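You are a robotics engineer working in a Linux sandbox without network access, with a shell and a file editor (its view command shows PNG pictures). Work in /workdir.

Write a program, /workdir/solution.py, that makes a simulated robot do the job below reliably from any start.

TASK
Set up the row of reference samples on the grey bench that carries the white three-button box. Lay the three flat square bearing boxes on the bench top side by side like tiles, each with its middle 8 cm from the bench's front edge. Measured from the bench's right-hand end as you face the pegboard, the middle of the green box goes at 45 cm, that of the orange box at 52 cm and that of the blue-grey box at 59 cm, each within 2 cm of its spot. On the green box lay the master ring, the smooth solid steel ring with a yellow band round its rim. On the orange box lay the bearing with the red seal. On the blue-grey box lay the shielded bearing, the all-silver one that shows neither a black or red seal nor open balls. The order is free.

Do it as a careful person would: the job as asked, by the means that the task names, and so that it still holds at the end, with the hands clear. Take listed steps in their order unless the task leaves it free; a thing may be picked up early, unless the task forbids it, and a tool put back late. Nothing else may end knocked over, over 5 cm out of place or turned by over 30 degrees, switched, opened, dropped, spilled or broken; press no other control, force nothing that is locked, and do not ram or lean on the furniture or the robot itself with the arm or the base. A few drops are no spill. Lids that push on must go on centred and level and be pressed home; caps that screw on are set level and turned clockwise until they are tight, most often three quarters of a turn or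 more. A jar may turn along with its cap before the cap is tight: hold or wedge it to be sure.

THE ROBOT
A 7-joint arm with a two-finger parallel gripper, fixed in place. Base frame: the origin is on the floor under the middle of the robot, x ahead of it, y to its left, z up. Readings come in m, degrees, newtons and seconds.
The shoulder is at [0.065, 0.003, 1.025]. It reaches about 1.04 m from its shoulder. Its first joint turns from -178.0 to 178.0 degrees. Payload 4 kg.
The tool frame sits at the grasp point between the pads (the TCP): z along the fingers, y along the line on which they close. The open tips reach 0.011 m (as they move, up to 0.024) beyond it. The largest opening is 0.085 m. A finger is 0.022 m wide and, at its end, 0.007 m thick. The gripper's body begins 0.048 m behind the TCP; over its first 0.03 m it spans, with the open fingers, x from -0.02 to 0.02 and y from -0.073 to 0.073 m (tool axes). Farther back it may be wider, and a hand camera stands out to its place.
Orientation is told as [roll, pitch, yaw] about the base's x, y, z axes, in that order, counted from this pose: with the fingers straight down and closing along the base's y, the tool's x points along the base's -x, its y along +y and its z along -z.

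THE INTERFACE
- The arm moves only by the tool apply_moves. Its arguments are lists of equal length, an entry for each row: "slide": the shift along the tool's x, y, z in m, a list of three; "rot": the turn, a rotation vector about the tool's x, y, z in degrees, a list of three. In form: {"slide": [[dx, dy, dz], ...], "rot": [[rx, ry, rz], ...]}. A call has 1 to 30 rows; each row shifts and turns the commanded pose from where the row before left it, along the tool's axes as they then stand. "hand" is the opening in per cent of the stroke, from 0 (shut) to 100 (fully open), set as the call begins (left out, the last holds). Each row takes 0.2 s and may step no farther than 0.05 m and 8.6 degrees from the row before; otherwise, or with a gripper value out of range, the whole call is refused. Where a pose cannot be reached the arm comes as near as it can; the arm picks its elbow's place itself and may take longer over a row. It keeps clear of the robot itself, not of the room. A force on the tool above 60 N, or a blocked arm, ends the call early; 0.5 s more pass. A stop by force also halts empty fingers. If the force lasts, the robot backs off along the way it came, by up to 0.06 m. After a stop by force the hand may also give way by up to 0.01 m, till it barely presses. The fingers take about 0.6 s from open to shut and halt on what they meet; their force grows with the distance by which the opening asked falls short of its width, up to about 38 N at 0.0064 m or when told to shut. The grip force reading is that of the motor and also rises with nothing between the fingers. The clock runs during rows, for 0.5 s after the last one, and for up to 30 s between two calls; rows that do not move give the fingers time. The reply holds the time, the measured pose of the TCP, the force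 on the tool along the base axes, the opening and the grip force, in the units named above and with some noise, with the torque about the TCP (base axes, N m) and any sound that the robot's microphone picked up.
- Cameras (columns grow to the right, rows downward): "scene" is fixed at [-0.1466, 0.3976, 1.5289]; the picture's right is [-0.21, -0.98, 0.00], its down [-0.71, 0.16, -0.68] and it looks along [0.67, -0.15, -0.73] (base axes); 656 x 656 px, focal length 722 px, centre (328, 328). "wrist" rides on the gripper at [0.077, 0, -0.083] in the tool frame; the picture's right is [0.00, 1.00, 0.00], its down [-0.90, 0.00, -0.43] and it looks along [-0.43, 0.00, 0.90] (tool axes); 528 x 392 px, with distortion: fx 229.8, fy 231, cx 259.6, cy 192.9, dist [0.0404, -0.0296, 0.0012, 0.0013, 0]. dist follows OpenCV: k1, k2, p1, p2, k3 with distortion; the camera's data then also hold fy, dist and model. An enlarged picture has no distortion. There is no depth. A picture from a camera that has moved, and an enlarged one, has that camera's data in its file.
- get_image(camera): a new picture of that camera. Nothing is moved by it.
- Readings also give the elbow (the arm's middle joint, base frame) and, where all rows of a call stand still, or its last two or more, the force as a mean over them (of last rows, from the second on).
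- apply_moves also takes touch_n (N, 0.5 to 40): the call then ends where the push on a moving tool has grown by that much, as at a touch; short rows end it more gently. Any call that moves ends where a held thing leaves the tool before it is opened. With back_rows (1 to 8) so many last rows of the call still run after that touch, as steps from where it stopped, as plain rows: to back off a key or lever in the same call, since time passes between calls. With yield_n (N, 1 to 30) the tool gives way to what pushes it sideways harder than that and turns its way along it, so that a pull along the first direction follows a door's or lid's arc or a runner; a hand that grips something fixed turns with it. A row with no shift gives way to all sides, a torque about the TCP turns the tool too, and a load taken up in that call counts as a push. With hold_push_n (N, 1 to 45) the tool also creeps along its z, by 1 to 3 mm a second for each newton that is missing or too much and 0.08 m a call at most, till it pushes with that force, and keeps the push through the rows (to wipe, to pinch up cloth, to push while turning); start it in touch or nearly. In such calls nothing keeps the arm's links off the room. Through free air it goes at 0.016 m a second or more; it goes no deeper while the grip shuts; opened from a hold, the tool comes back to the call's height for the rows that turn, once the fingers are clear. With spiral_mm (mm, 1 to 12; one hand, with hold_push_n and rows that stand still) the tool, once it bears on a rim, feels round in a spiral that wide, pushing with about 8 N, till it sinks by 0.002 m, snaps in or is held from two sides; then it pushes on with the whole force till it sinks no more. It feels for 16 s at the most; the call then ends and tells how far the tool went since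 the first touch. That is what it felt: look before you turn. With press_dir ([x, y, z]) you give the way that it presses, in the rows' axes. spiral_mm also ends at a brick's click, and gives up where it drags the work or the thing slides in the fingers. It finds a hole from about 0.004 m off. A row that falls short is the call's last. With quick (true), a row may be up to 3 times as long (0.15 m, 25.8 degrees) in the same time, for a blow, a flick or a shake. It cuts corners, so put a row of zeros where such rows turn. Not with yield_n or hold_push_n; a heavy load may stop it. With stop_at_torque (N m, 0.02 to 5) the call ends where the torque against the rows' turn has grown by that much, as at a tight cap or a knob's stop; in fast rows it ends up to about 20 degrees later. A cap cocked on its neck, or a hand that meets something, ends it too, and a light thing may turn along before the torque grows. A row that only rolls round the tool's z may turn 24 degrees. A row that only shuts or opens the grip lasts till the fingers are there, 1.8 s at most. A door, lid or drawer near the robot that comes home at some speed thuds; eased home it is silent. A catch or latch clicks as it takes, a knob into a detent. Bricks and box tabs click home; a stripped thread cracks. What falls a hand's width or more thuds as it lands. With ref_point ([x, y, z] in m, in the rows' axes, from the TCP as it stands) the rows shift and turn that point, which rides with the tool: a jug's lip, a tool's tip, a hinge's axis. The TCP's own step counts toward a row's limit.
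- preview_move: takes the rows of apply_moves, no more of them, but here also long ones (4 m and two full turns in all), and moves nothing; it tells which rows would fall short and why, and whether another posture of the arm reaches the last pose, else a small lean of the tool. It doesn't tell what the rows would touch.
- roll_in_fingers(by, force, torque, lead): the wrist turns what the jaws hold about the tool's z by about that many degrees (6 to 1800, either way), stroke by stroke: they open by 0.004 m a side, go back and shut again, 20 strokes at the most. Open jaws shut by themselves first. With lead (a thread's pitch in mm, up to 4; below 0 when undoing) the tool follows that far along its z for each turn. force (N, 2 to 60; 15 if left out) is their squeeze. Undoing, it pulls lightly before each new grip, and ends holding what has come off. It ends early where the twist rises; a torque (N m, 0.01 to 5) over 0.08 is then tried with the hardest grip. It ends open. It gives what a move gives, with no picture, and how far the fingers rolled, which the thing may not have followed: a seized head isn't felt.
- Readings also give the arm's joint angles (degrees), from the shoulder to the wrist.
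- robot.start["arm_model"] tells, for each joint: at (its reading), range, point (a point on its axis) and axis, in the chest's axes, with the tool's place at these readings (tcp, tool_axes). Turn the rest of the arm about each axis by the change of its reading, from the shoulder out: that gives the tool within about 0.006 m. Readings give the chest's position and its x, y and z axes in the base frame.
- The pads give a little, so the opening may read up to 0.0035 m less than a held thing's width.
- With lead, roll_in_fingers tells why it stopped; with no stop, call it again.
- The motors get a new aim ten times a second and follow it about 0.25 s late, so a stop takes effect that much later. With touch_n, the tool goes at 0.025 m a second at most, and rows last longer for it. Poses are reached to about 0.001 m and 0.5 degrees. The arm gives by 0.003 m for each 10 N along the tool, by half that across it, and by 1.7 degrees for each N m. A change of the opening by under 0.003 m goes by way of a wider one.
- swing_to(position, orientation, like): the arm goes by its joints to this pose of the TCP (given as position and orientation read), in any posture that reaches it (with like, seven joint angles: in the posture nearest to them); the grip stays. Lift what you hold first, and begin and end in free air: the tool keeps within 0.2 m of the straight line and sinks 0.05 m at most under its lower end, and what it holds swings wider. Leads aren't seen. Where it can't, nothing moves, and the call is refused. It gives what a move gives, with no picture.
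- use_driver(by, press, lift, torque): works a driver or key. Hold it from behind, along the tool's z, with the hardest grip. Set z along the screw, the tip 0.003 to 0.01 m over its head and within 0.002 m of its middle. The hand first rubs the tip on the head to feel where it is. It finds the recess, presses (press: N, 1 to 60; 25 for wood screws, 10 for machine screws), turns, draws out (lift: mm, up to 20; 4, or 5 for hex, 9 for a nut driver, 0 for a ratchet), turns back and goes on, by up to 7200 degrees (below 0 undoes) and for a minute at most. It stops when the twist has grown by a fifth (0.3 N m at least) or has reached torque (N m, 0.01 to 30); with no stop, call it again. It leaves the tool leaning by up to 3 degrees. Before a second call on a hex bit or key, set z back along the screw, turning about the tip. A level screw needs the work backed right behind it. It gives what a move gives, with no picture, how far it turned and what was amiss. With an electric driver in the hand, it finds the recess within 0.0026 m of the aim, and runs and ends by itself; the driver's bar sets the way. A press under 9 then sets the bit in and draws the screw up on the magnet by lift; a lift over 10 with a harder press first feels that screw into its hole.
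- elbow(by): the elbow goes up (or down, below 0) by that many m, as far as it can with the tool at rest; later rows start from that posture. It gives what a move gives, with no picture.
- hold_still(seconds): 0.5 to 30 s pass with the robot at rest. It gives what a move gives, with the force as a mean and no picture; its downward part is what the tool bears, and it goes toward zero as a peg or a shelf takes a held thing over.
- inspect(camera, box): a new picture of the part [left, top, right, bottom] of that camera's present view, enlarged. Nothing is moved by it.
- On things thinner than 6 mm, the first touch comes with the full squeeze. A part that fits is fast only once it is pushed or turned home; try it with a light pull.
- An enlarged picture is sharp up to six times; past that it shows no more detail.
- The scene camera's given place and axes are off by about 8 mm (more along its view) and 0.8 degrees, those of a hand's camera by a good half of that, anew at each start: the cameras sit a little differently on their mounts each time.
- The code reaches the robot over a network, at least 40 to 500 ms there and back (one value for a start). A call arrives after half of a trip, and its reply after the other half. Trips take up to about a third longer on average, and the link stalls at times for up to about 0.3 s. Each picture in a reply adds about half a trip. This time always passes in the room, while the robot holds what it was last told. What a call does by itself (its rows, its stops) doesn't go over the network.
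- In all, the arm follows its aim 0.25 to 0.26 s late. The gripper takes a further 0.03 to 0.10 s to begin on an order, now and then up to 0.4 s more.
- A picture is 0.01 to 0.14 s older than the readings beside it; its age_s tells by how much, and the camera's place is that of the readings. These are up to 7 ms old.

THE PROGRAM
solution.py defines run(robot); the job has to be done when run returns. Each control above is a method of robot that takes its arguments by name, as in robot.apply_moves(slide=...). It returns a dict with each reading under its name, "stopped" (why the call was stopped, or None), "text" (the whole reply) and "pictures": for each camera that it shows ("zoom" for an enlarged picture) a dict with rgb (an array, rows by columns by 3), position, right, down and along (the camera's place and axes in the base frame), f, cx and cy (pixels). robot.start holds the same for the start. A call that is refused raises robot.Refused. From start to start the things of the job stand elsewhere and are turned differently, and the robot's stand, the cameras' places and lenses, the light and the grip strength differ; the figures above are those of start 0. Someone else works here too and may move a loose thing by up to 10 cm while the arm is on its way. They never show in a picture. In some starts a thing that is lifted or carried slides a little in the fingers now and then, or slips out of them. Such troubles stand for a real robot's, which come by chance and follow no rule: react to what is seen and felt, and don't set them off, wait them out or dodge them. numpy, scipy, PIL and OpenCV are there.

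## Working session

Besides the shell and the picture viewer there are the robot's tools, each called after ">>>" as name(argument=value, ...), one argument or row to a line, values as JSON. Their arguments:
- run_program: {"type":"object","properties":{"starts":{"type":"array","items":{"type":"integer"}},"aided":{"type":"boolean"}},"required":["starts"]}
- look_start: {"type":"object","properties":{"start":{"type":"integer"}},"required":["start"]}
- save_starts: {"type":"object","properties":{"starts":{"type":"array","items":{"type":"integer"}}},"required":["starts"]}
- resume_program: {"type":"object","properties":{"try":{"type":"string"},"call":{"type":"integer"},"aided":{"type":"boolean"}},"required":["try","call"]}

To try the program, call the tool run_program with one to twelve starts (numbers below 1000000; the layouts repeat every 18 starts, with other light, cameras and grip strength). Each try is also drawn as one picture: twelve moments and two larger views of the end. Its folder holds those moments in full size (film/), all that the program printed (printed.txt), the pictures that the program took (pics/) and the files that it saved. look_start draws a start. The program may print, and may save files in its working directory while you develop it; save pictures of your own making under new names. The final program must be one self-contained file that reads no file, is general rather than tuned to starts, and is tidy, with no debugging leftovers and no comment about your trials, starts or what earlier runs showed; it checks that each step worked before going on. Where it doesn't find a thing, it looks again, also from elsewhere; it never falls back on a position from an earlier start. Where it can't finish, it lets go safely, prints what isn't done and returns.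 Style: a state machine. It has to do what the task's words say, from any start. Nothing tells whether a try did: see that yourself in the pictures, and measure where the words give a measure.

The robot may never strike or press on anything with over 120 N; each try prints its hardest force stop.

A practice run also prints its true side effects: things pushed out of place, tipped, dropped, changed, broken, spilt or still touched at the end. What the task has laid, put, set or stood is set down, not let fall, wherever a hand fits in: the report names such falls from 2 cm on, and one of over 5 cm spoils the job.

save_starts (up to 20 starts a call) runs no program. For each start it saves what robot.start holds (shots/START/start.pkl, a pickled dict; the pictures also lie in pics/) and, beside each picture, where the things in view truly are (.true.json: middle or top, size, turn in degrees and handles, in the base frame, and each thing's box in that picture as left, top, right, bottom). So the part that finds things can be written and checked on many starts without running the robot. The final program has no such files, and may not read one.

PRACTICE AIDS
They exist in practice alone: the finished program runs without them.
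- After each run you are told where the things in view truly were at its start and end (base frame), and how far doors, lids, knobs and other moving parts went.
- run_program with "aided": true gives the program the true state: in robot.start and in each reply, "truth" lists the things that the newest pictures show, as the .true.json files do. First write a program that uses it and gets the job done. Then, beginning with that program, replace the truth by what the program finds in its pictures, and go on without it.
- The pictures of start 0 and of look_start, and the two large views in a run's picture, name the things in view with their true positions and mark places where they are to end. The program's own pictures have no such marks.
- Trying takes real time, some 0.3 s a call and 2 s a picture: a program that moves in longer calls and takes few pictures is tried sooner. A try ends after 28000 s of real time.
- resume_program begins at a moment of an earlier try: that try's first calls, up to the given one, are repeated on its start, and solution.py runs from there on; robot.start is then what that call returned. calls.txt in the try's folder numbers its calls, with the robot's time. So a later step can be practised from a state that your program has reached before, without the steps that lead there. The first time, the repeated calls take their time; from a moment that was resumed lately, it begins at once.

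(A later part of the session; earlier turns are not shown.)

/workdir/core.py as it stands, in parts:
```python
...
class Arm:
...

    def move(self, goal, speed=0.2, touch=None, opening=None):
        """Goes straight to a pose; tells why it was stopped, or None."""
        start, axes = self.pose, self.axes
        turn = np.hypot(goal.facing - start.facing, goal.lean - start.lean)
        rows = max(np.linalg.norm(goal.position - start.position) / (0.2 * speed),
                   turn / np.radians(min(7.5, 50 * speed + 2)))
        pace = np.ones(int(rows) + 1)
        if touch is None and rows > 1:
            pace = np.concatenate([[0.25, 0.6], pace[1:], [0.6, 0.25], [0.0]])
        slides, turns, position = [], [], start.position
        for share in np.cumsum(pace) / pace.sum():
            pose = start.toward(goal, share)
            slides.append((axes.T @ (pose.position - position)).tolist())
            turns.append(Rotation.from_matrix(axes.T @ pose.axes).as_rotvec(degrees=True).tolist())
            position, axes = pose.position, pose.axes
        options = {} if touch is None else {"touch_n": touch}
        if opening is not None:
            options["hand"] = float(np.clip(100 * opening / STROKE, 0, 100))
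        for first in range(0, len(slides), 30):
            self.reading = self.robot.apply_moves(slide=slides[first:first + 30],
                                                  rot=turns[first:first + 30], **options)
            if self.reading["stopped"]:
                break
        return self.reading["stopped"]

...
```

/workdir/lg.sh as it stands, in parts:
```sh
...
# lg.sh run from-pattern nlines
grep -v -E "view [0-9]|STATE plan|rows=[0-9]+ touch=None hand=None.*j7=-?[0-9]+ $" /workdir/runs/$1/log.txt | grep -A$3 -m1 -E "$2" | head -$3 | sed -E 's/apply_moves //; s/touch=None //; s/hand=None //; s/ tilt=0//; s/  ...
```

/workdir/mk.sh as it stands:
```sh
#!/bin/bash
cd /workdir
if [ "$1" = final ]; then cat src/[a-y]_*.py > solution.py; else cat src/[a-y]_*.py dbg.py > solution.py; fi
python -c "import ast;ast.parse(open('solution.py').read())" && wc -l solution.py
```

```bash
cd /workdir && cat src/i_job.py; cat dbg.py
```

```text
# ------------------------------------------------------------------------------ state machine

class Stuck(Exception):
    """The job cannot go on."""


class Job:
    """Each state is a method that does one step and returns the next state."""
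    MOST_TRIES = 10

    def __init__(self, robot):
        self.arm = Arm(robot)
        self.views, self.centre, self.scene = [], None, None
        self.name = self.target = self.grasp = self.load = None
        self.tries, self.failed, self.given_up = Counter(), defaultdict(list), set()
        self.vantages = None

    def run(self):
        state = self.orient
        for _ in range(MOST_STEPS):
            state = state()
            if state is None:
                return
        raise Stuck("too many steps")

    def travel(self, pose, opening=STROKE):
        """Takes the empty hand to a pose; backs off if it meets something."""
        route = self.scene.empty_route(pose)
        if self.scene.follow(route, 0.18, opening):
            now = self.arm.pose
            self.arm.move(now.at(now.position + 0.2 * (at_height(self.scene.hub, route[0].position[2]) - now.position)), 0.05)
            return False
        return True

    def boxes_in(self, views):
        """The boxes in some views, and the bench's height as their size tells it."""
        boxes = [box for view in views for box in find_boxes(view, self.centre + BOX_HEIGHT * UP, 0.3)]
        if not boxes:
            raise Stuck("no box is to be seen")
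        return boxes, float(np.median([box.base for box in boxes]))

    def calibrate(self, step):
        mount, agreeing = calibrate_mount(self.views, Grid(self.centre + 0.01 * UP, 0.3, step))
        if agreeing > 25:
            self.arm.mount[:] = mount

    def map_bench(self, boxes):
        bench = find_front_edge(self.views, Grid(self.centre, 0.5, 0.0015), [box.top for box in boxes])
        if bench is None:
            raise Stuck("the bench's front edge is not to be seen")
        self.scene = Scene(self.arm, bench, self.centre, self.views)

    # Measuring the bench

    def orient(self):
        """Finds roughly where the boxes are; looks again with the hand raised and turned."""
        arm = self.arm
        start = arm.pose
        for turn in (0, 0, 1.2, -1.2):
            for view in (arm.look_at_scene(), arm.look()):
                axis = view.place + view.given_axes[2]
                boxes = max((find_boxes(view, view.slide_to(axis, z), 0.4) for z in np.arange(0.65, 0.96, 0.075)), key=len)
                if boxes:
                    self.centre = at_height(np.mean([box.top for box in boxes], axis=0),
                                            np.median([box.base for box in boxes]))
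                    return self.overview
            arm.swing(Pose(start.position + 0.1 * UP, arm.bearing(start.position) + turn))
        raise Stuck("no box is to be seen")

    def overview(self):
        """Looks from high above for the bench's front edge and for what is tall."""
        arm, height = self.arm, self.centre[2] + 0.34
        bearing = arm.bearing(self.centre)
        if arm.position[2] < height:
            arm.move(arm.pose.at_height(height))
        for side, turn in ((0, 0), (0.08, 1.4), (-0.07, -1.3), (-0.02, -2.2)):
            position = at_height(self.centre, height) + side * heading(bearing + np.pi / 2) - 0.04 * heading(bearing)
            pose = arm.within_reach(Pose(position, bearing + turn))
            if not self.views:
                arm.swing(pose)
            elif arm.move(pose, opening=STROKE):
                raise Stuck("the hand met something above the bench")
            self.views.append(arm.look())
        self.calibrate(0.0015)
        boxes, floor = self.boxes_in(self.views)
        self.centre = at_height(np.mean([box.top for box in boxes], axis=0), floor)
        self.map_bench(boxes)
        return self.survey

    def survey(self):
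        """Looks from closer by, and calibrates the hand's camera on all views."""
        bench = self.scene.bench
        for shift, facing in ((0.03, -np.pi / 2), (-0.05, 0), (-0.1, np.pi / 2)):
            self.travel(self.scene.vantage(bench.point(bench.from_end(self.centre) + shift, 0.24), facing, 0.17))
            self.views.append(self.arm.look())
        self.calibrate(0.001)
        return self.feel

    def feel(self):
        """Touches a bare place of the bench, and brings the camera's heights in line with it."""
        arm, scene = self.arm, self.scene
        boxes, seen = self.boxes_in(self.views[-3:])
        self.travel(scene.vantage(scene.hub, 0, 0.15))
        strip = Grid(at_height(scene.bench.point(scene.bench.from_end(scene.hub), 0.06), seen), 0.14, 0.002, scene.bench.back)
        rgb, visible = arm.look().plan(strip)
        busy = ndimage.maximum_filter(np.abs(slopes(rgb, 1.5)) + ~visible, 31)[:, strip.middle]
        place = strip.point(strip.middle, np.argmin(busy))
        above = Pose(place + 0.07 * UP, arm.facing_at(place, scene.bench.back))
        arm.move(above.at_height(arm.position[2]), opening=0.0)
        arm.move(above, 0.1)
        if not arm.move(above.at_height(seen - 0.016), 0.01, touch=3):
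            raise Stuck("the bench top is not where it was seen")
        floor = arm.position[2] - tip_reach(0.0)
        arm.move(above.at_height(floor + 0.1), 0.1)
        self.centre[2] = floor
        view = self.views[-1]
        arm.mount[:3] += (seen - floor + 0.001) * view.given_axes @ view.tool[1][:, 2]
        self.map_bench(boxes)
        for view in self.views[-3:]:
            for box in find_boxes(view, self.centre + BOX_HEIGHT * UP, 0.3):
                self.scene.note(view, box)
        return self.find_end

    def find_end(self):
        """Follows the front edge to the right until two views agree on where the bench ends."""
        arm, scene, bench = self.arm, self.scene, self.scene.bench
        along, ends = bench.from_end(scene.hub) - 0.25, []
        for _ in range(8):
            pose = arm.within_reach(Pose(bench.point(along, 0.1, 0.17), arm.facing_at(bench.point(along, 0.1), bench.back)))
            self.travel(pose)
            self.views.append(arm.look())
            end = find_right_end(self.views[-1], bench)
            if end is not None and any(abs(end - other) < 0.006 for other in ends):
                bench.corner = bench.point(end, 0.0)
                return self.plan
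            ends += [] if end is None else [end]
            along = along - 0.08 if end is None else end + 0.12 + 0.04 * (len(ends) % 2 == 0)
        raise Stuck("the bench's right-hand end is not to be seen")

    # Choosing what to do

    def plan(self):
        """Picks the next thing and where it goes: to its spot, or out of another thing's way."""
        scene = self.scene
        todo = [name for name in ORDER
                if not scene.in_place(name) and not self.given_up & {name, BOX_UNDER.get(name)}]
        if not todo:
            return self.check_row
        missing = [name for name in todo if name not in scene.things]
        covering = [name for name in BOX_UNDER if name in scene.things and name not in self.given_up
                    and scene.things[name].middle[2] > scene.floor + 0.014 and not scene.in_place(name)]
        if missing and not (covering and set(missing) <= set(BOXES)):
            self.name = missing[0]
            return self.search
        self.vantages = None
        for name in sorted(set(todo) - set(missing), key=lambda name: (name not in scene.upset, ORDER.index(name))):
            if name in BOXES or scene.in_place(BOX_UNDER[name]):
                self.name, self.target = name, scene.free_spot(name)
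                if self.target is not None and not scene.lying_on(name) and not scene.crowding(name):
                    return self.approach
        first = missing[0] if missing else todo[0]
        blockers = covering if missing else scene.blockers(first)
        if not set(blockers) - self.given_up:
            self.given_up.add(first)
            return self.plan
        self.name = next(name for name in blockers if name not in self.given_up)
        self.target = scene.parking(self.name, scene.things[self.name].top)
        return self.approach

    def search(self):
        """Looks for a thing from one more place: first where it was last, then all over the bench."""
        scene, bench = self.scene, self.scene.bench
        if self.vantages is None:
            self.vantages = []
            if self.name in scene.last_seen:
                scene.upset.add(self.name)
                self.vantages += [(scene.last_seen[self.name].top, facing) for facing in (0, np.pi / 2, -np.pi / 2)]
            for from_front, facing in ((0.26, 0), (0.2, -np.pi / 2), (0.3, np.pi / 2), (0.1, -2.4)):
                self.vantages += [(bench.point(from_end, from_front), facing) for from_end in (0.4, 0.66, 0.2, 0.92)]
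        if not self.vantages:
            self.given_up.add(self.name)
            return self.plan
        point, facing = self.vantages.pop(0)
        self.travel(scene.vantage(point, facing, 0.17))
        scene.look(thorough=len(self.vantages) < 12)
        return self.plan

    # Moving one thing

    def approach(self):
        """Hovers over the thing and looks at it, until it lies where the grasp expects it."""
        scene, name = self.scene, self.name
        self.tries[name] += 1
        grasp = scene.best_grasp(name, self.failed[name])
        if grasp is None or self.tries[name] > self.MOST_TRIES:
            self.given_up.add(name)
            return self.plan
        if not self.travel(grasp.pose.raised(HOVER), grasp.opening):
            self.failed[name].append(grasp.pose.facing)
            return self.plan
        expected = scene.things[name]
        scene.look([name])
        if name not in scene.things or apart(scene.things[name].top, expected.top) > 0.012 or scene.lying_on(name):
            return self.plan
        self.grasp = scene.best_grasp(name, self.failed[name])
        return self.plan if self.grasp is None else self.pick

    def pick(self):
        """Lowers the open fingers by touch, shuts them, and checks what they hold."""
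        arm, scene, thing = self.arm, self.scene, self.scene.things[self.name]
        pose, opening = self.grasp.pose, self.grasp.opening
        above = pose.raised(HOVER)
        if not self.travel(above, opening):
            return self.plan
        if abs(arm.width - opening) > 0.002:
            arm.grip(opening)
        arm.settle(above)
        if arm.move(pose, 0.05, touch=4):
            pose = pose.at_height(arm.position[2] + tip_reach(thing.width) - tip_reach(opening) + 0.001)
        if pose.position[2] - tip_reach(thing.width) < thing.top[2] - 0.004:
            arm.settle(pose)
            arm.grip(0.0)
            if -0.005 < arm.width - thing.width < 0.003:
                self.load = Load.between(arm.pose, thing)
                self.look_at_load()
                if apart(self.load.at(arm.pose).top, thing.top) < 0.008:
                    del scene.things[self.name]
                    scene.upset.discard(self.name)
                    self.failed[self.name].clear()
                    return self.draw_out
            self.load = None
            arm.grip(opening)
        return self.missed

    def missed(self):
        """Rises after a grasp that failed, and sees whether the thing or the grasp was at fault."""
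        arm, scene, name = self.arm, self.scene, self.name
        expected = scene.things[name]
        arm.move(arm.pose.at_height(self.grasp.pose.position[2] + HOVER), 0.08)
        scene.upset.add(name)
        scene.look([name])
        if name in scene.things and apart(scene.things[name].top, expected.top) < 0.01:
            self.failed[name].append(self.grasp.pose.facing)
        return self.plan

    def holding(self):
        return self.arm.width > self.load.at(self.arm.pose).width - 0.008

    def look_at_load(self):
        """Measures anew how the load sits in the fingers."""
        view, pose = self.arm.look(), self.arm.pose
        expected = self.load.at(pose)
        if expected.is_box:
            guesses = [replace(guess, tilt=expected.tilt) for guess in box_candidates(view, expected.top, 0.04)]
            found = [box for guess in guesses if (box := fit_box(view, guess)).is_sure and box.name == expected.name]
        else:
            ring = fit_ring(self.arm.look_closely(view, expected.top, 0.05), expected, leeway=0.02)
            found = [ring] if ring.quality > 0.6 * RING_QUALITY else []
        found = [thing for thing in found if apart(thing.top, expected.top) < 0.04 and abs(thing.base - expected.base) < 0.014]
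        if found:
            self.load = Load.between(pose, replace(max(found, key=lambda thing: thing.quality), name=expected.name))

    def draw_out(self):
        """Slides a load that lies against a machine into the open before it is lifted."""
        shift, pose = self.scene.way_out(self.load), self.arm.pose
        if shift is not None:
            self.arm.move(pose.at(pose.position + shift + 0.002 * UP), 0.025, touch=8)
        return self.carry if self.holding() else self.recover

    def carry_to(self, pose):
        """Carries the load low to above a pose; tells whether it got there."""
        for _ in range(2):
            stopped = self.scene.follow(self.scene.loaded_route(self.load, pose), 0.1)
            if not stopped or not self.holding():
                break
        return not stopped and self.holding()

    def carry(self):
        """Brings the load above its target. A sample halts short of its box to see that it is still there."""
        scene, name = self.scene, self.name
        pose = scene.release_pose(self.load, self.target)
        if self.target.base > scene.floor + 0.01:
            if not self.carry_to(pose.at(pose.position + 0.1 * heading(scene.bench.back))):
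                return self.recover
            view = self.arm.look()
            for box in find_boxes(view, at_height(self.target.top, self.target.base), 0.14):
                scene.note(view, box)
            target = scene.free_spot(name) if scene.in_place(BOX_UNDER[name]) else None
            self.target = target or scene.parking(name, self.arm.position)
            pose = scene.release_pose(self.load, self.target)
        return self.set_down if self.carry_to(pose) else self.recover

    def set_down(self):
        """Lines the load up and lowers it until it is borne; if that comes too soon, it is parked."""
        arm, scene = self.arm, self.scene
        self.look_at_load()
        pose = scene.release_pose(self.load, self.target)
        above = pose.at_height(arm.position[2])
        arm.move(above, 0.05)
        arm.settle(above)
        if self.holding():
            arm.move(pose.at_height(pose.position[2] - self.target.base + scene.floor - 0.006), 0.01, touch=3)
        if not self.holding():
            return self.recover
        if arm.position[2] > pose.position[2] + 0.008 and self.name not in scene.upset:
            scene.upset.add(self.name)
            arm.move(above, 0.05)
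            self.target = scene.parking(self.name, arm.position)
            return self.carry
        return self.release

    def release(self):
        """Lets go, rises, and looks at how the thing lies."""
        arm, thing = self.arm, self.load.at(self.arm.pose)
        arm.grip(min(thing.width + 0.016, STROKE))
        self.load = None
        self.scene.put(thing)
        arm.move(arm.pose.raised(HOVER), 0.08)
        self.scene.look([thing.name])
        return self.plan

    def recover(self):
        """After a stop on the way: sets the load down where it is, or looks for it if it is gone."""
        arm, scene = self.arm, self.scene
        scene.upset.add(self.name)
        if arm.width > 0.003:
            self.lower_load()
            return self.release
        scene.last_seen[self.name], self.load = self.load.at(arm.pose), None
        arm.move(arm.pose.at_height(scene.floor + 0.13), 0.08)
        arm.grip(STROKE)
        scene.look()
        return self.plan

    def lower_load(self):
        pose = self.arm.pose
        self.arm.move(pose.at_height(pose.position[2] - self.load.at(pose).base + self.scene.floor - 0.006), 0.01, touch=3)

    # Ending

    def check_row(self):
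        """Looks at the whole row once more from where the hand is to stay."""
        scene = self.scene
        laid = [name for name in ORDER if scene.in_place(name)]
        self.travel(scene.vantage(scene.bench.point(FROM_END["orange"], FROM_FRONT), 0, 0.17))
        scene.look([name for name in laid if not scene.lying_on(name)])
        return None if all(scene.in_place(name) for name in laid) else self.plan

    def let_go(self):
        """Sets down what the hand holds and takes the hand clear."""
        if self.load is not None:
            self.lower_load()
            self.arm.grip(STROKE)
        if self.scene is not None:
            self.arm.move(self.arm.pose.at_height(max(self.arm.position[2], self.scene.floor + 0.12)), 0.08)

    def undone(self):
        return [f"the {name} box" if name in BOXES else f"the {name} sample" for name in ORDER
                if self.scene is None or not self.scene.in_place(name)]


def run(robot):
    job = Job(robot)
    try:
        job.run()
    except (Stuck, robot.Refused) as trouble:
        print(f"Stopped: {trouble}")
        job.let_go()
    undone = job.undone()
    print("Not in place: " + ", ".join(undone) if undone else "The row of samples is set up.")


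# ---- practice-only logging
import pickle, traceback, time as _time
_L=open('log.txt','w');_D=[];_T={}
def _log(*a): print(*a,file=_L,flush=True)
def _r(x,k=1000): return np.round(np.array(x,float)*k,1).tolist()
class _Proxy:
    def __init__(s,r): s._r=r; s.start=r.start; s.Refused=r.Refused; s.n=0
    def __getattr__(s,n):
        f=getattr(s._r,n)
        def g(**k):
            r=f(**k); s.n+=1
            t=r.get('truth')
            if t is not None:
                _T['t']=t['things'] if isinstance(t,dict) else t
            if 'position' in r:
                _log('   #%d %s t=%.1f rows=%d touch=%s hand=%s pos=%s F=%s w=%.1f j7=%.0f'%(s.n,n,r['time_s'],len(k.get('slide',())),k.get('touch_n'),k.get('hand') and round(k['hand']),_r(r['position']),r['ft_force'],r['width']*1000,r['joint angles'][6]),('STOP '+str(r['stopped'])[:110]) if r['stopped'] else '',*[l for l in r['text'].splitlines() if 'sound' in l.lower() or 'short' in l.lower() or 'thud' in l.lower()])
            return r
        return g
_TN={'width master ring':'master','red sealed bearing':'red','shielded bearing':'shielded'}
def _err(th):
    if 't' not in _T: return ''
    c=[x for x in _T['t'] if (x['name']=='bearing box' and th.name in BOXES) or _TN.get(x['name'])==th.name]
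    if not c: return ''
    x=min(c,key=lambda x:apart(x['centre'],th.top))
    return 'err=%s'%_r(th.middle-x['centre'])+(' yaw=%.1f'%np.degrees(wrap(th.angle-np.radians(x['yaw']),np.pi/2)) if th.name in BOXES else '')+(' tilt=%s'%x['tilt'] if 'tilt' in x else '')
def _wrap(cls,n,after):
    f=getattr(cls,n)
    def g(s,*a,**k):
        r=f(s,*a,**k); after(s,r,*a,**k); return r
    g.__name__=n
    setattr(cls,n,g)
def _sd(b,th): return '%s s=%.1f d=%.1f h=%.1f a=%.1f q=%.2f'%(th.name,1000*b.from_end(th.top),1000*b.from_front(th.top),1000*(th.top[2]-b.corner[2]),np.degrees(wrap(th.angle-b.back,np.pi/2)) if th.name in BOXES else 0,th.quality)+(' SLOPE=%.0f'%np.degrees(th.slope) if th.leans else '')
_wrap(Scene,'put',lambda s,r,th:_log('  put',_sd(s.bench,th),_err(th)))
_wrap(Scene,'best_grasp',lambda s,r,n,f=():_log('  grasp',n,r and ('facing=%.0f lean=%.0f open=%.0f gap=%.1f'%(np.degrees(r.pose.facing-s.bench.back),np.degrees(r.pose.lean),1000*r.opening,1000*r.gap))))
_wrap(Scene,'loaded_route',lambda s,r,l,g:_log('  route n=%d lift=%.0f'%(len(r),1000*(l.at(r[0]).base-s.floor))))
_wrap(Job,'calibrate',lambda s,r,st:_log('  mount',_r(s.arm.mount[:3]),_r(s.arm.mount[3:],57.3)))
_wrap(Job,'map_bench',lambda s,r,b:_log('  bench',_r(s.scene.bench.corner),np.degrees(s.scene.bench.back),_r(s.arm.mount[:3])))
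_wrap(Job,'find_end',lambda s,r:_log('  corner',_r(s.scene.bench.corner)))
_wrap(Job,'look_at_load',lambda s,r:_log('  load',_r(s.load.offset),'twist %.1f'%np.degrees(wrap(s.load.twist,np.pi/2)),_err(s.load.at(s.arm.pose))))
def _ms(s,r,v,g):
    if not g.is_box: _D.append(('ring',len(_V)-1,g.top,r.name,r.quality))
    if not g.is_box or r.leans: _log('  fit',r.name,_r(r.top),'q=%.3f m=%.2f slope=%.0f'%(r.quality,r.match,np.degrees(r.slope)),_err(r))
_wrap(Scene,'measure',_ms)
_V=[]
for _n in('look','look_closely'):
    _wrap(Arm,_n,lambda s,r,*a:(_V.append({**r.__dict__,'rgb':r.rgb.astype(np.uint8),'truth':_T.get('t')}),_log('  view',len(_V)-1)))
_EV=[]
for _n in 'orient overview survey feel find_end plan search approach pick missed draw_out carry set_down release recover check_row'.split():
    def _mk(n,f):
        def g(s):
            _log('STATE',n,s.name if n in('search','approach','pick','carry','set_down','release','recover') else '',_sd(s.scene.bench,s.target) if n in('approach','carry') else '')
            if n not in('plan',): _EV.append(n[:3]+(':'+s.name[:2] if n in('approach','search','recover') else ''))
            _T['job']=s
            return f(s)
        return g
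    setattr(Job,_n,_mk(_n,getattr(Job,_n)))
_run=run
def run(robot):
    try: _run(_Proxy(robot))
    except Exception:
        _log(traceback.format_exc());print(traceback.format_exc()[-600:])
    j=_T['job']
    print(' '.join(e for e in _EV if e[:3] in('app','sea','rec','che','mis')))
    pickle.dump({'views':_V,'fits':_D,'mount':j.arm.mount,'bench':j.scene and (j.scene.bench.corner,j.scene.bench.back),'tall':j.scene and j.scene.surroundings.tall,'dark':j.scene and j.scene.surroundings.dark,'centre':j.centre},open('data.pkl','wb'))
```

```bash
cd /workdir && ls runs | tail -15; for r in $(ls runs | grep '^015'); do echo $r; grep -h "route n" runs/$r/log.txt 2>/dev/null | awk '{printf "%s ", $3}'; echo; done
```

```text
011_start28
012_start28
013_start28
014_start0
014_start27
015_start101
015_start102
015_start103
015_start104
015_start105
015_start106
015_start107
015_start108
015_start109
015_start110
015_start101
lift=32 lift=30 lift=30 lift=34 lift=34 lift=34 lift=34 lift=33 lift=33 
015_start102
lift=32 lift=30 lift=30 lift=34 lift=34 lift=34 lift=34 lift=33 lift=33 
015_start103
lift=30 lift=30 lift=30 lift=34 lift=34 lift=34 lift=34 lift=33 lift=33 
015_start104
lift=30 lift=30 lift=30 lift=34 lift=34 lift=34 lift=34 lift=33 lift=47 
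015_start105
lift=30 lift=30 lift=30 lift=34 lift=34 lift=34 lift=34 lift=33 lift=47 
015_start106
lift=30 lift=30 lift=30 lift=34 lift=34 lift=34 lift=34 lift=33 lift=47 
015_start107
lift=30 lift=30 lift=30 lift=34 lift=34 lift=34 lift=34 lift=33 lift=47 
015_start108
lift=30 lift=30 lift=30 lift=34 lift=34 lift=34 lift=34 lift=33 lift=33 
015_start109
lift=32 lift=30 lift=30 lift=30 lift=34 lift=34 lift=34 lift=34 lift=34 lift=33 lift=47 
015_start110
lift=32 lift=30 lift=30 lift=34 lift=34 lift=34 lift=34 lift=33 lift=33 
```

```bash
cd /workdir && grep -n -B14 -A22 "STATE recover" runs/015_start109/log.txt | grep -v "view [0-9]" | sed -E 's/apply_moves //; s/touch=None //; s/hand=None //' | cut -c1-220
```

```text
105-  put orange s=702.7 d=198.3 h=22.0 a=-0.2 q=0.90 
106-  grasp orange facing=90 lean=0 open=85 gap=17.5
107-STATE pick orange 
108-   #61 t=147.7 rows=1 pos=[374.5, 473.8, 894.1] F=[0.8, 0.1, 1.3] w=84.5 j7=66 
109-   #62 t=151.4 rows=8 touch=4 pos=[373.8, 473.5, 820.1] F=[-0.8, 0.4, -0.7] w=84.5 j7=64 
110-   #63 t=153.0 rows=1 pos=[374.7, 472.7, 819.3] F=[-0.1, -0.1, 1.0] w=84.5 j7=64 
111-   #64 t=154.5 rows=3 hand=0.0 pos=[375.4, 472.6, 819.3] F=[0.6, 0.5, 0.5] w=68.1 j7=64 
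113-  load [0.9, -0.9, -2.6] twist -0.1 
114-STATE draw_out  
115-STATE carry orange orange s=520.0 d=80.0 h=22.0 a=0.0 q=1.00
116-  route n=2 lift=30
117-   #66 t=158.0 rows=6 pos=[373.9, 473.1, 848.6] F=[0.2, 0.0, -3.5] w=68.1 j7=65 
118-   #67 t=161.3 rows=15 pos=[415.9, 283.6, 851.0] F=[0.6, 0.5, 0.1] w=0.0 j7=80 STOP stopped in row 13: the held thing left the tool; the commanded pose is now the measured one
119:STATE recover orange 
120-   #68 t=164.0 rows=9 pos=[415.6, 285.3, 929.0] F=[0.0, 0.8, 0.6] w=0.0 j7=83 
121-   #69 t=165.9 rows=3 hand=100 pos=[415.6, 285.2, 928.7] F=[0.7, -0.9, 0.9] w=84.7 j7=83 
123-  put orange s=611.3 d=139.4 h=22.0 a=-0.2 q=0.85 
124-STATE plan  
125-  grasp orange facing=90 lean=0 open=85 gap=27.0
126-STATE approach orange orange s=520.0 d=80.0 h=22.0 a=0.0 q=1.00
127-  grasp orange facing=90 lean=0 open=85 gap=27.0
128-   #71 t=170.2 rows=7 hand=100 pos=[397.2, 365.6, 893.8] F=[0.3, -0.5, -0.2] w=84.7 j7=73 
130-  put orange s=611.6 d=138.7 h=22.0 a=-0.4 q=0.87 
131-  grasp orange facing=90 lean=0 open=85 gap=27.0
132-STATE pick orange 
133-   #73 t=174.3 rows=1 pos=[397.3, 365.6, 895.1] F=[0.2, 0.7, 0.7] w=84.7 j7=73 
134-   #74 t=175.2 rows=1 hand=100 pos=[396.4, 366.2, 893.0] F=[-0.6, 0.1, -0.3] w=84.7 j7=72 
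135-   #75 t=178.8 rows=8 touch=4 pos=[394.4, 367.2, 819.1] F=[-0.4, -0.2, 0.4] w=84.7 j7=70 
136-   #76 t=179.6 rows=1 pos=[396.8, 366.8, 818.8] F=[-0.5, -0.5, -0.1] w=84.7 j7=70 
137-   #77 t=181.1 rows=3 hand=0.0 pos=[397.0, 366.9, 819.0] F=[-0.2, 0.6, -0.2] w=68.0 j7=70 
139-  load [-0.1, -1.0, -2.9] twist 0.2 
140-STATE draw_out  
141-STATE carry orange orange s=520.0 d=80.0 h=22.0 a=0.0 q=1.00
--
197-STATE pick master 
198-   #106 t=233.8 rows=1 hand=94 pos=[383.0, 602.3, 898.2] F=[0.0, 0.2, 0.5] w=80.4 j7=29 
199-   #107 t=237.5 rows=8 touch=4 pos=[381.8, 601.5, 819.9] F=[-0.3, 0.8, -0.1] w=80.4 j7=29 
200-   #108 t=238.4 rows=1 pos=[381.5, 602.6, 823.6] F=[-0.1, 0.1, 0.8] w=80.4 j7=29 
201-   #109 t=240.1 rows=3 hand=0.0 pos=[381.5, 602.5, 823.4] F=[-0.2, -0.1, 0.5] w=62.2 j7=29 
204-  load [2.3, 0.6, 8.5] twist -0.2 
205-STATE draw_out  
206-STATE carry master master s=448.1 d=80.7 h=38.0 a=0.0 q=1.00
207-  route n=3 lift=34
208-   #112 t=243.5 rows=6 pos=[381.5, 602.5, 857.0] F=[0.3, -0.6, -3.0] w=62.2 j7=30 
209-   #113 t=245.8 rows=8 pos=[364.7, 538.4, 858.3] F=[-0.4, 1.2, -2.5] w=62.2 j7=38 
210-   #114 t=250.9 rows=20 pos=[544.2, 277.4, 854.2] F=[-0.6, 0.3, -0.3] w=0.1 j7=102 STOP stopped in row 20: the held thing left the tool; the commanded pose is now the measured one
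211:STATE recover master 
212-   #115 t=253.4 rows=9 pos=[545.0, 277.9, 930.7] F=[0.3, 0.0, -0.4] w=0.1 j7=101 
213-   #116 t=255.3 rows=3 hand=100 pos=[545.0, 277.9, 930.5] F=[0.9, -1.6, 0.3] w=85.1 j7=101 
216-  fit shielded [588.1, 467.9, 814.3] q=0.225 m=2.10 slope=0 
218-  fit master [527.0, 308.2, 815.9] q=0.322 m=1.51 slope=0 
219-  put master s=478.1 d=189.9 h=16.0 a=0.0 q=0.32 
220-STATE plan  
221-STATE approach master master s=448.1 d=80.7 h=38.0 a=0.0 q=1.00
222-  grasp master facing=90 lean=0 open=80 gap=25.5
223-   #120 t=266.7 rows=7 hand=94 pos=[525.7, 307.5, 894.6] F=[-0.3, -0.7, 0.5] w=80.3 j7=85 
226-  fit master [527.5, 307.1, 813.1] q=0.278 m=1.51 slope=0 
227-  put master s=478.4 d=189.5 h=16.0 a=0.0 q=0.28 
228-  grasp master facing=90 lean=0 open=80 gap=25.5
229-STATE pick master 
230-   #123 t=276.8 rows=1 hand=94 pos=[526.3, 308.5, 895.3] F=[0.0, 0.2, 0.3] w=80.3 j7=85 
231-   #124 t=280.5 rows=8 touch=4 pos=[526.7, 307.0, 819.7] F=[-0.6, 0.5, 0.0] w=80.3 j7=83 
232-   #125 t=281.4 rows=1 pos=[527.0, 309.1, 820.7] F=[0.2, 0.0, -0.2] w=80.3 j7=82 
233-   #126 t=283.1 rows=3 hand=0.0 pos=[527.1, 308.8, 820.9] F=[-0.2, 0.4, 0.1] w=61.1 j7=82 
```

```bash
cd /workdir && for r in 103 105; do grep -n -B16 -A10 "STATE missed" runs/015_start$r/log.txt | grep -v "view [0-9]" | sed -E 's/apply_moves //; s/touch=None //; s/hand=None //' | cut -c1-200; echo ------; done
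```

```text
127-STATE plan  
128-  grasp blue-grey facing=-89 lean=0 open=76 gap=35.4
129-STATE approach blue-grey blue-grey s=590.0 d=80.0 h=21.0 a=0.0 q=1.00
130-  grasp blue-grey facing=-89 lean=0 open=76 gap=35.4
131-   #71 t=182.0 rows=8 hand=89 pos=[496.1, 280.4, 894.9] F=[-0.8, 0.9, -0.4] w=76.6 j7=-61 
134-  fit shielded [597.2, 389.7, 813.8] q=0.295 m=1.91 slope=0 
135-  put blue-grey s=481.2 d=197.7 h=21.0 a=-0.0 q=0.84 
136-  grasp blue-grey facing=-90 lean=0 open=76 gap=35.4
137-STATE pick blue-grey 
138-   #74 t=186.0 rows=1 hand=89 pos=[496.2, 280.4, 897.6] F=[0.4, 0.5, -0.2] w=76.6 j7=-61 
139-   #75 t=187.2 rows=1 pos=[497.8, 280.9, 896.7] F=[-0.1, 0.3, 0.0] w=76.6 j7=-62 
140-   #76 t=191.2 rows=8 touch=4 pos=[496.6, 280.4, 820.7] F=[-0.6, -0.6, 0.6] w=76.6 j7=-58 
141-   #77 t=193.3 rows=3 hand=0.0 pos=[497.6, 281.1, 823.7] F=[-0.1, -1.0, 4.9] w=0.0 j7=-58 
142-   #78 t=195.9 rows=3 hand=89 pos=[497.6, 281.4, 823.5] F=[0.8, -0.1, -1.2] w=76.0 j7=-58 
143:STATE missed  
144-   #79 t=198.5 rows=9 pos=[495.8, 280.7, 894.2] F=[-0.9, -0.1, -0.9] w=76.0 j7=-61 
146-  fit orange [462.2, 252.0, 841.4] q=0.000 m=0.31 slope=27 
147-  put blue-grey s=531.2 d=210.1 h=21.0 a=-1.0 q=0.85 
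148-STATE plan  
149-STATE approach blue-grey blue-grey s=590.0 d=80.0 h=21.0 a=0.0 q=1.00
150-  grasp blue-grey facing=-91 lean=0 open=76 gap=15.1
151-   #81 t=206.0 rows=6 hand=89 pos=[471.2, 324.6, 897.1] F=[0.2, -0.7, 0.2] w=76.0 j7=-68 
153-  put blue-grey s=530.9 d=210.1 h=21.0 a=-1.0 q=0.85 
------
100-   #57 t=146.9 rows=9 pos=[473.4, 209.0, 894.4] F=[0.4, -1.0, -0.1] w=84.6 j7=-57 
102-  put green s=446.5 d=80.0 h=22.0 a=-0.1 q=0.86 
103-STATE plan  
104-STATE approach orange orange s=520.0 d=80.0 h=22.0 a=0.0 q=1.00
105-  grasp orange facing=-90 lean=0 open=85 gap=17.5
106-   #59 t=152.2 rows=11 hand=100 pos=[421.0, 425.1, 891.9] F=[0.2, -0.2, 0.4] w=84.6 j7=-82 
108-  put orange s=637.7 d=198.4 h=22.0 a=-0.1 q=0.88 
109-  grasp orange facing=-90 lean=0 open=85 gap=17.5
110-STATE pick orange 
111-   #61 t=155.3 rows=1 pos=[421.2, 425.0, 895.3] F=[0.2, 0.3, 0.6] w=84.6 j7=-82 
112-   #62 t=156.4 rows=1 hand=100 pos=[421.5, 426.6, 893.7] F=[0.5, 1.1, -0.7] w=84.6 j7=-82 
113-   #63 t=160.3 rows=8 touch=4 pos=[421.6, 426.7, 818.2] F=[0.2, 0.1, 0.4] w=84.6 j7=-80 
114-   #64 t=162.3 rows=3 hand=0.0 pos=[421.7, 427.5, 823.8] F=[-0.9, -0.8, 7.6] w=0.0 j7=-80 
115-   #65 t=164.8 rows=3 hand=100 pos=[421.9, 427.7, 823.9] F=[-0.4, 0.8, 0.5] w=84.7 j7=-80 
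116:STATE missed  
117-   #66 t=167.4 rows=9 pos=[422.2, 427.3, 887.7] F=[-0.9, -0.7, 0.3] w=84.7 j7=-81 
119-  put orange s=730.5 d=209.0 h=22.0 a=-1.2 q=0.86 
120-STATE plan  
121-STATE approach orange orange s=520.0 d=80.0 h=22.0 a=0.0 q=1.00
122-  grasp orange facing=-1 lean=0 open=85 gap=53.4
123-   #68 t=170.6 rows=1 pos=[422.1, 427.3, 895.4] F=[-0.4, -0.4, 1.1] w=84.7 j7=-82 
124-   #69 t=174.7 rows=16 hand=100 pos=[362.7, 500.0, 894.9] F=[-0.4, 0.5, -0.2] w=84.7 j7=-14 
126-  put orange s=730.7 d=208.7 h=22.0 a=-1.5 q=0.87 
------
```

```bash
cd /workdir && cp -r src src_v2 && ./mk.sh final && awk 'length>110 {print FILENAME":"FNR": "length}' src/*.py | wc -l; awk 'length>110 {print FILENAME":"FNR": "length}' src/*.py; python -m pyflakes solution.py 2>&1 | head; python -m pycodestyle --max-line-length=110 solution.py 2>&1 | head -3; cat ed.py
python - <<'E'
import ast,re
s=open('/workdir/solution.py').read()
t=ast.parse(s)
names=set()
for n in ast.walk(t):
    if isinstance(n,(ast.FunctionDef,ast.ClassDef)): names.add(n.name)
    if isinstance(n,ast.Name) and isinstance(n.ctx,ast.Store): names.add(n.id)
    if isinstance(n,ast.Attribute) and isinstance(n.ctx,ast.Store): names.add(n.attr)
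    if isinstance(n,ast.arg): names.add(n.arg)
for n in sorted(names):
    if len(re.findall(r'\b'+n+r'\b',s))<2: print('once',n)
E
```

```text
1574 solution.py
40
src/c_boxes.py:123: 111
src/c_boxes.py:175: 112
src/c_boxes.py:181: 118
src/d_rings.py:53: 112
src/d_rings.py:57: 113
src/d_rings.py:79: 118
src/d_rings.py:85: 117
src/f_room.py:43: 111
src/f_room.py:90: 120
src/f_room.py:93: 122
src/f_room.py:107: 119
src/g_arm.py:49: 111
src/g_arm.py:108: 117
src/g_arm.py:116: 113
src/h_scene.py:71: 111
src/h_scene.py:77: 111
src/h_scene.py:160: 111
src/h_scene.py:183: 123
src/h_scene.py:232: 111
src/h_scene.py:233: 111
src/h_scene.py:257: 116
src/h_scene.py:283: 112
src/h_scene.py:296: 119
src/h_scene.py:324: 117
src/h_scene.py:325: 123
src/i_job.py:31: 126
src/i_job.py:62: 123
src/i_job.py:77: 117
src/i_job.py:94: 113
src/i_job.py:104: 126
src/i_job.py:129: 124
src/i_job.py:156: 116
src/i_job.py:177: 116
src/i_job.py:179: 117
src/i_job.py:203: 115
src/i_job.py:254: 112
src/i_job.py:255: 117
src/i_job.py:259: 127
src/i_job.py:261: 116
src/i_job.py:337: 123
python3.13: No module named pyflakes
python3.13: No module named pycodestyle
def sub(f,*pairs):
    f='/workdir/'+f
    s=open(f).read()
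    for a,b in pairs:
        assert s.count(a)==1,(f,a,s.count(a))
        s=s.replace(a,b)
    open(f,'w').write(s)
def between(f,a,b,new):
    f='/workdir/'+f
    s=open(f).read();assert s.count(a)==1,(a,s.count(a));i=s.index(a);j=s.index(b,i+1) if b else len(s)
    open(f,'w').write(s[:i]+new+s[j:])
once __post_init__
```

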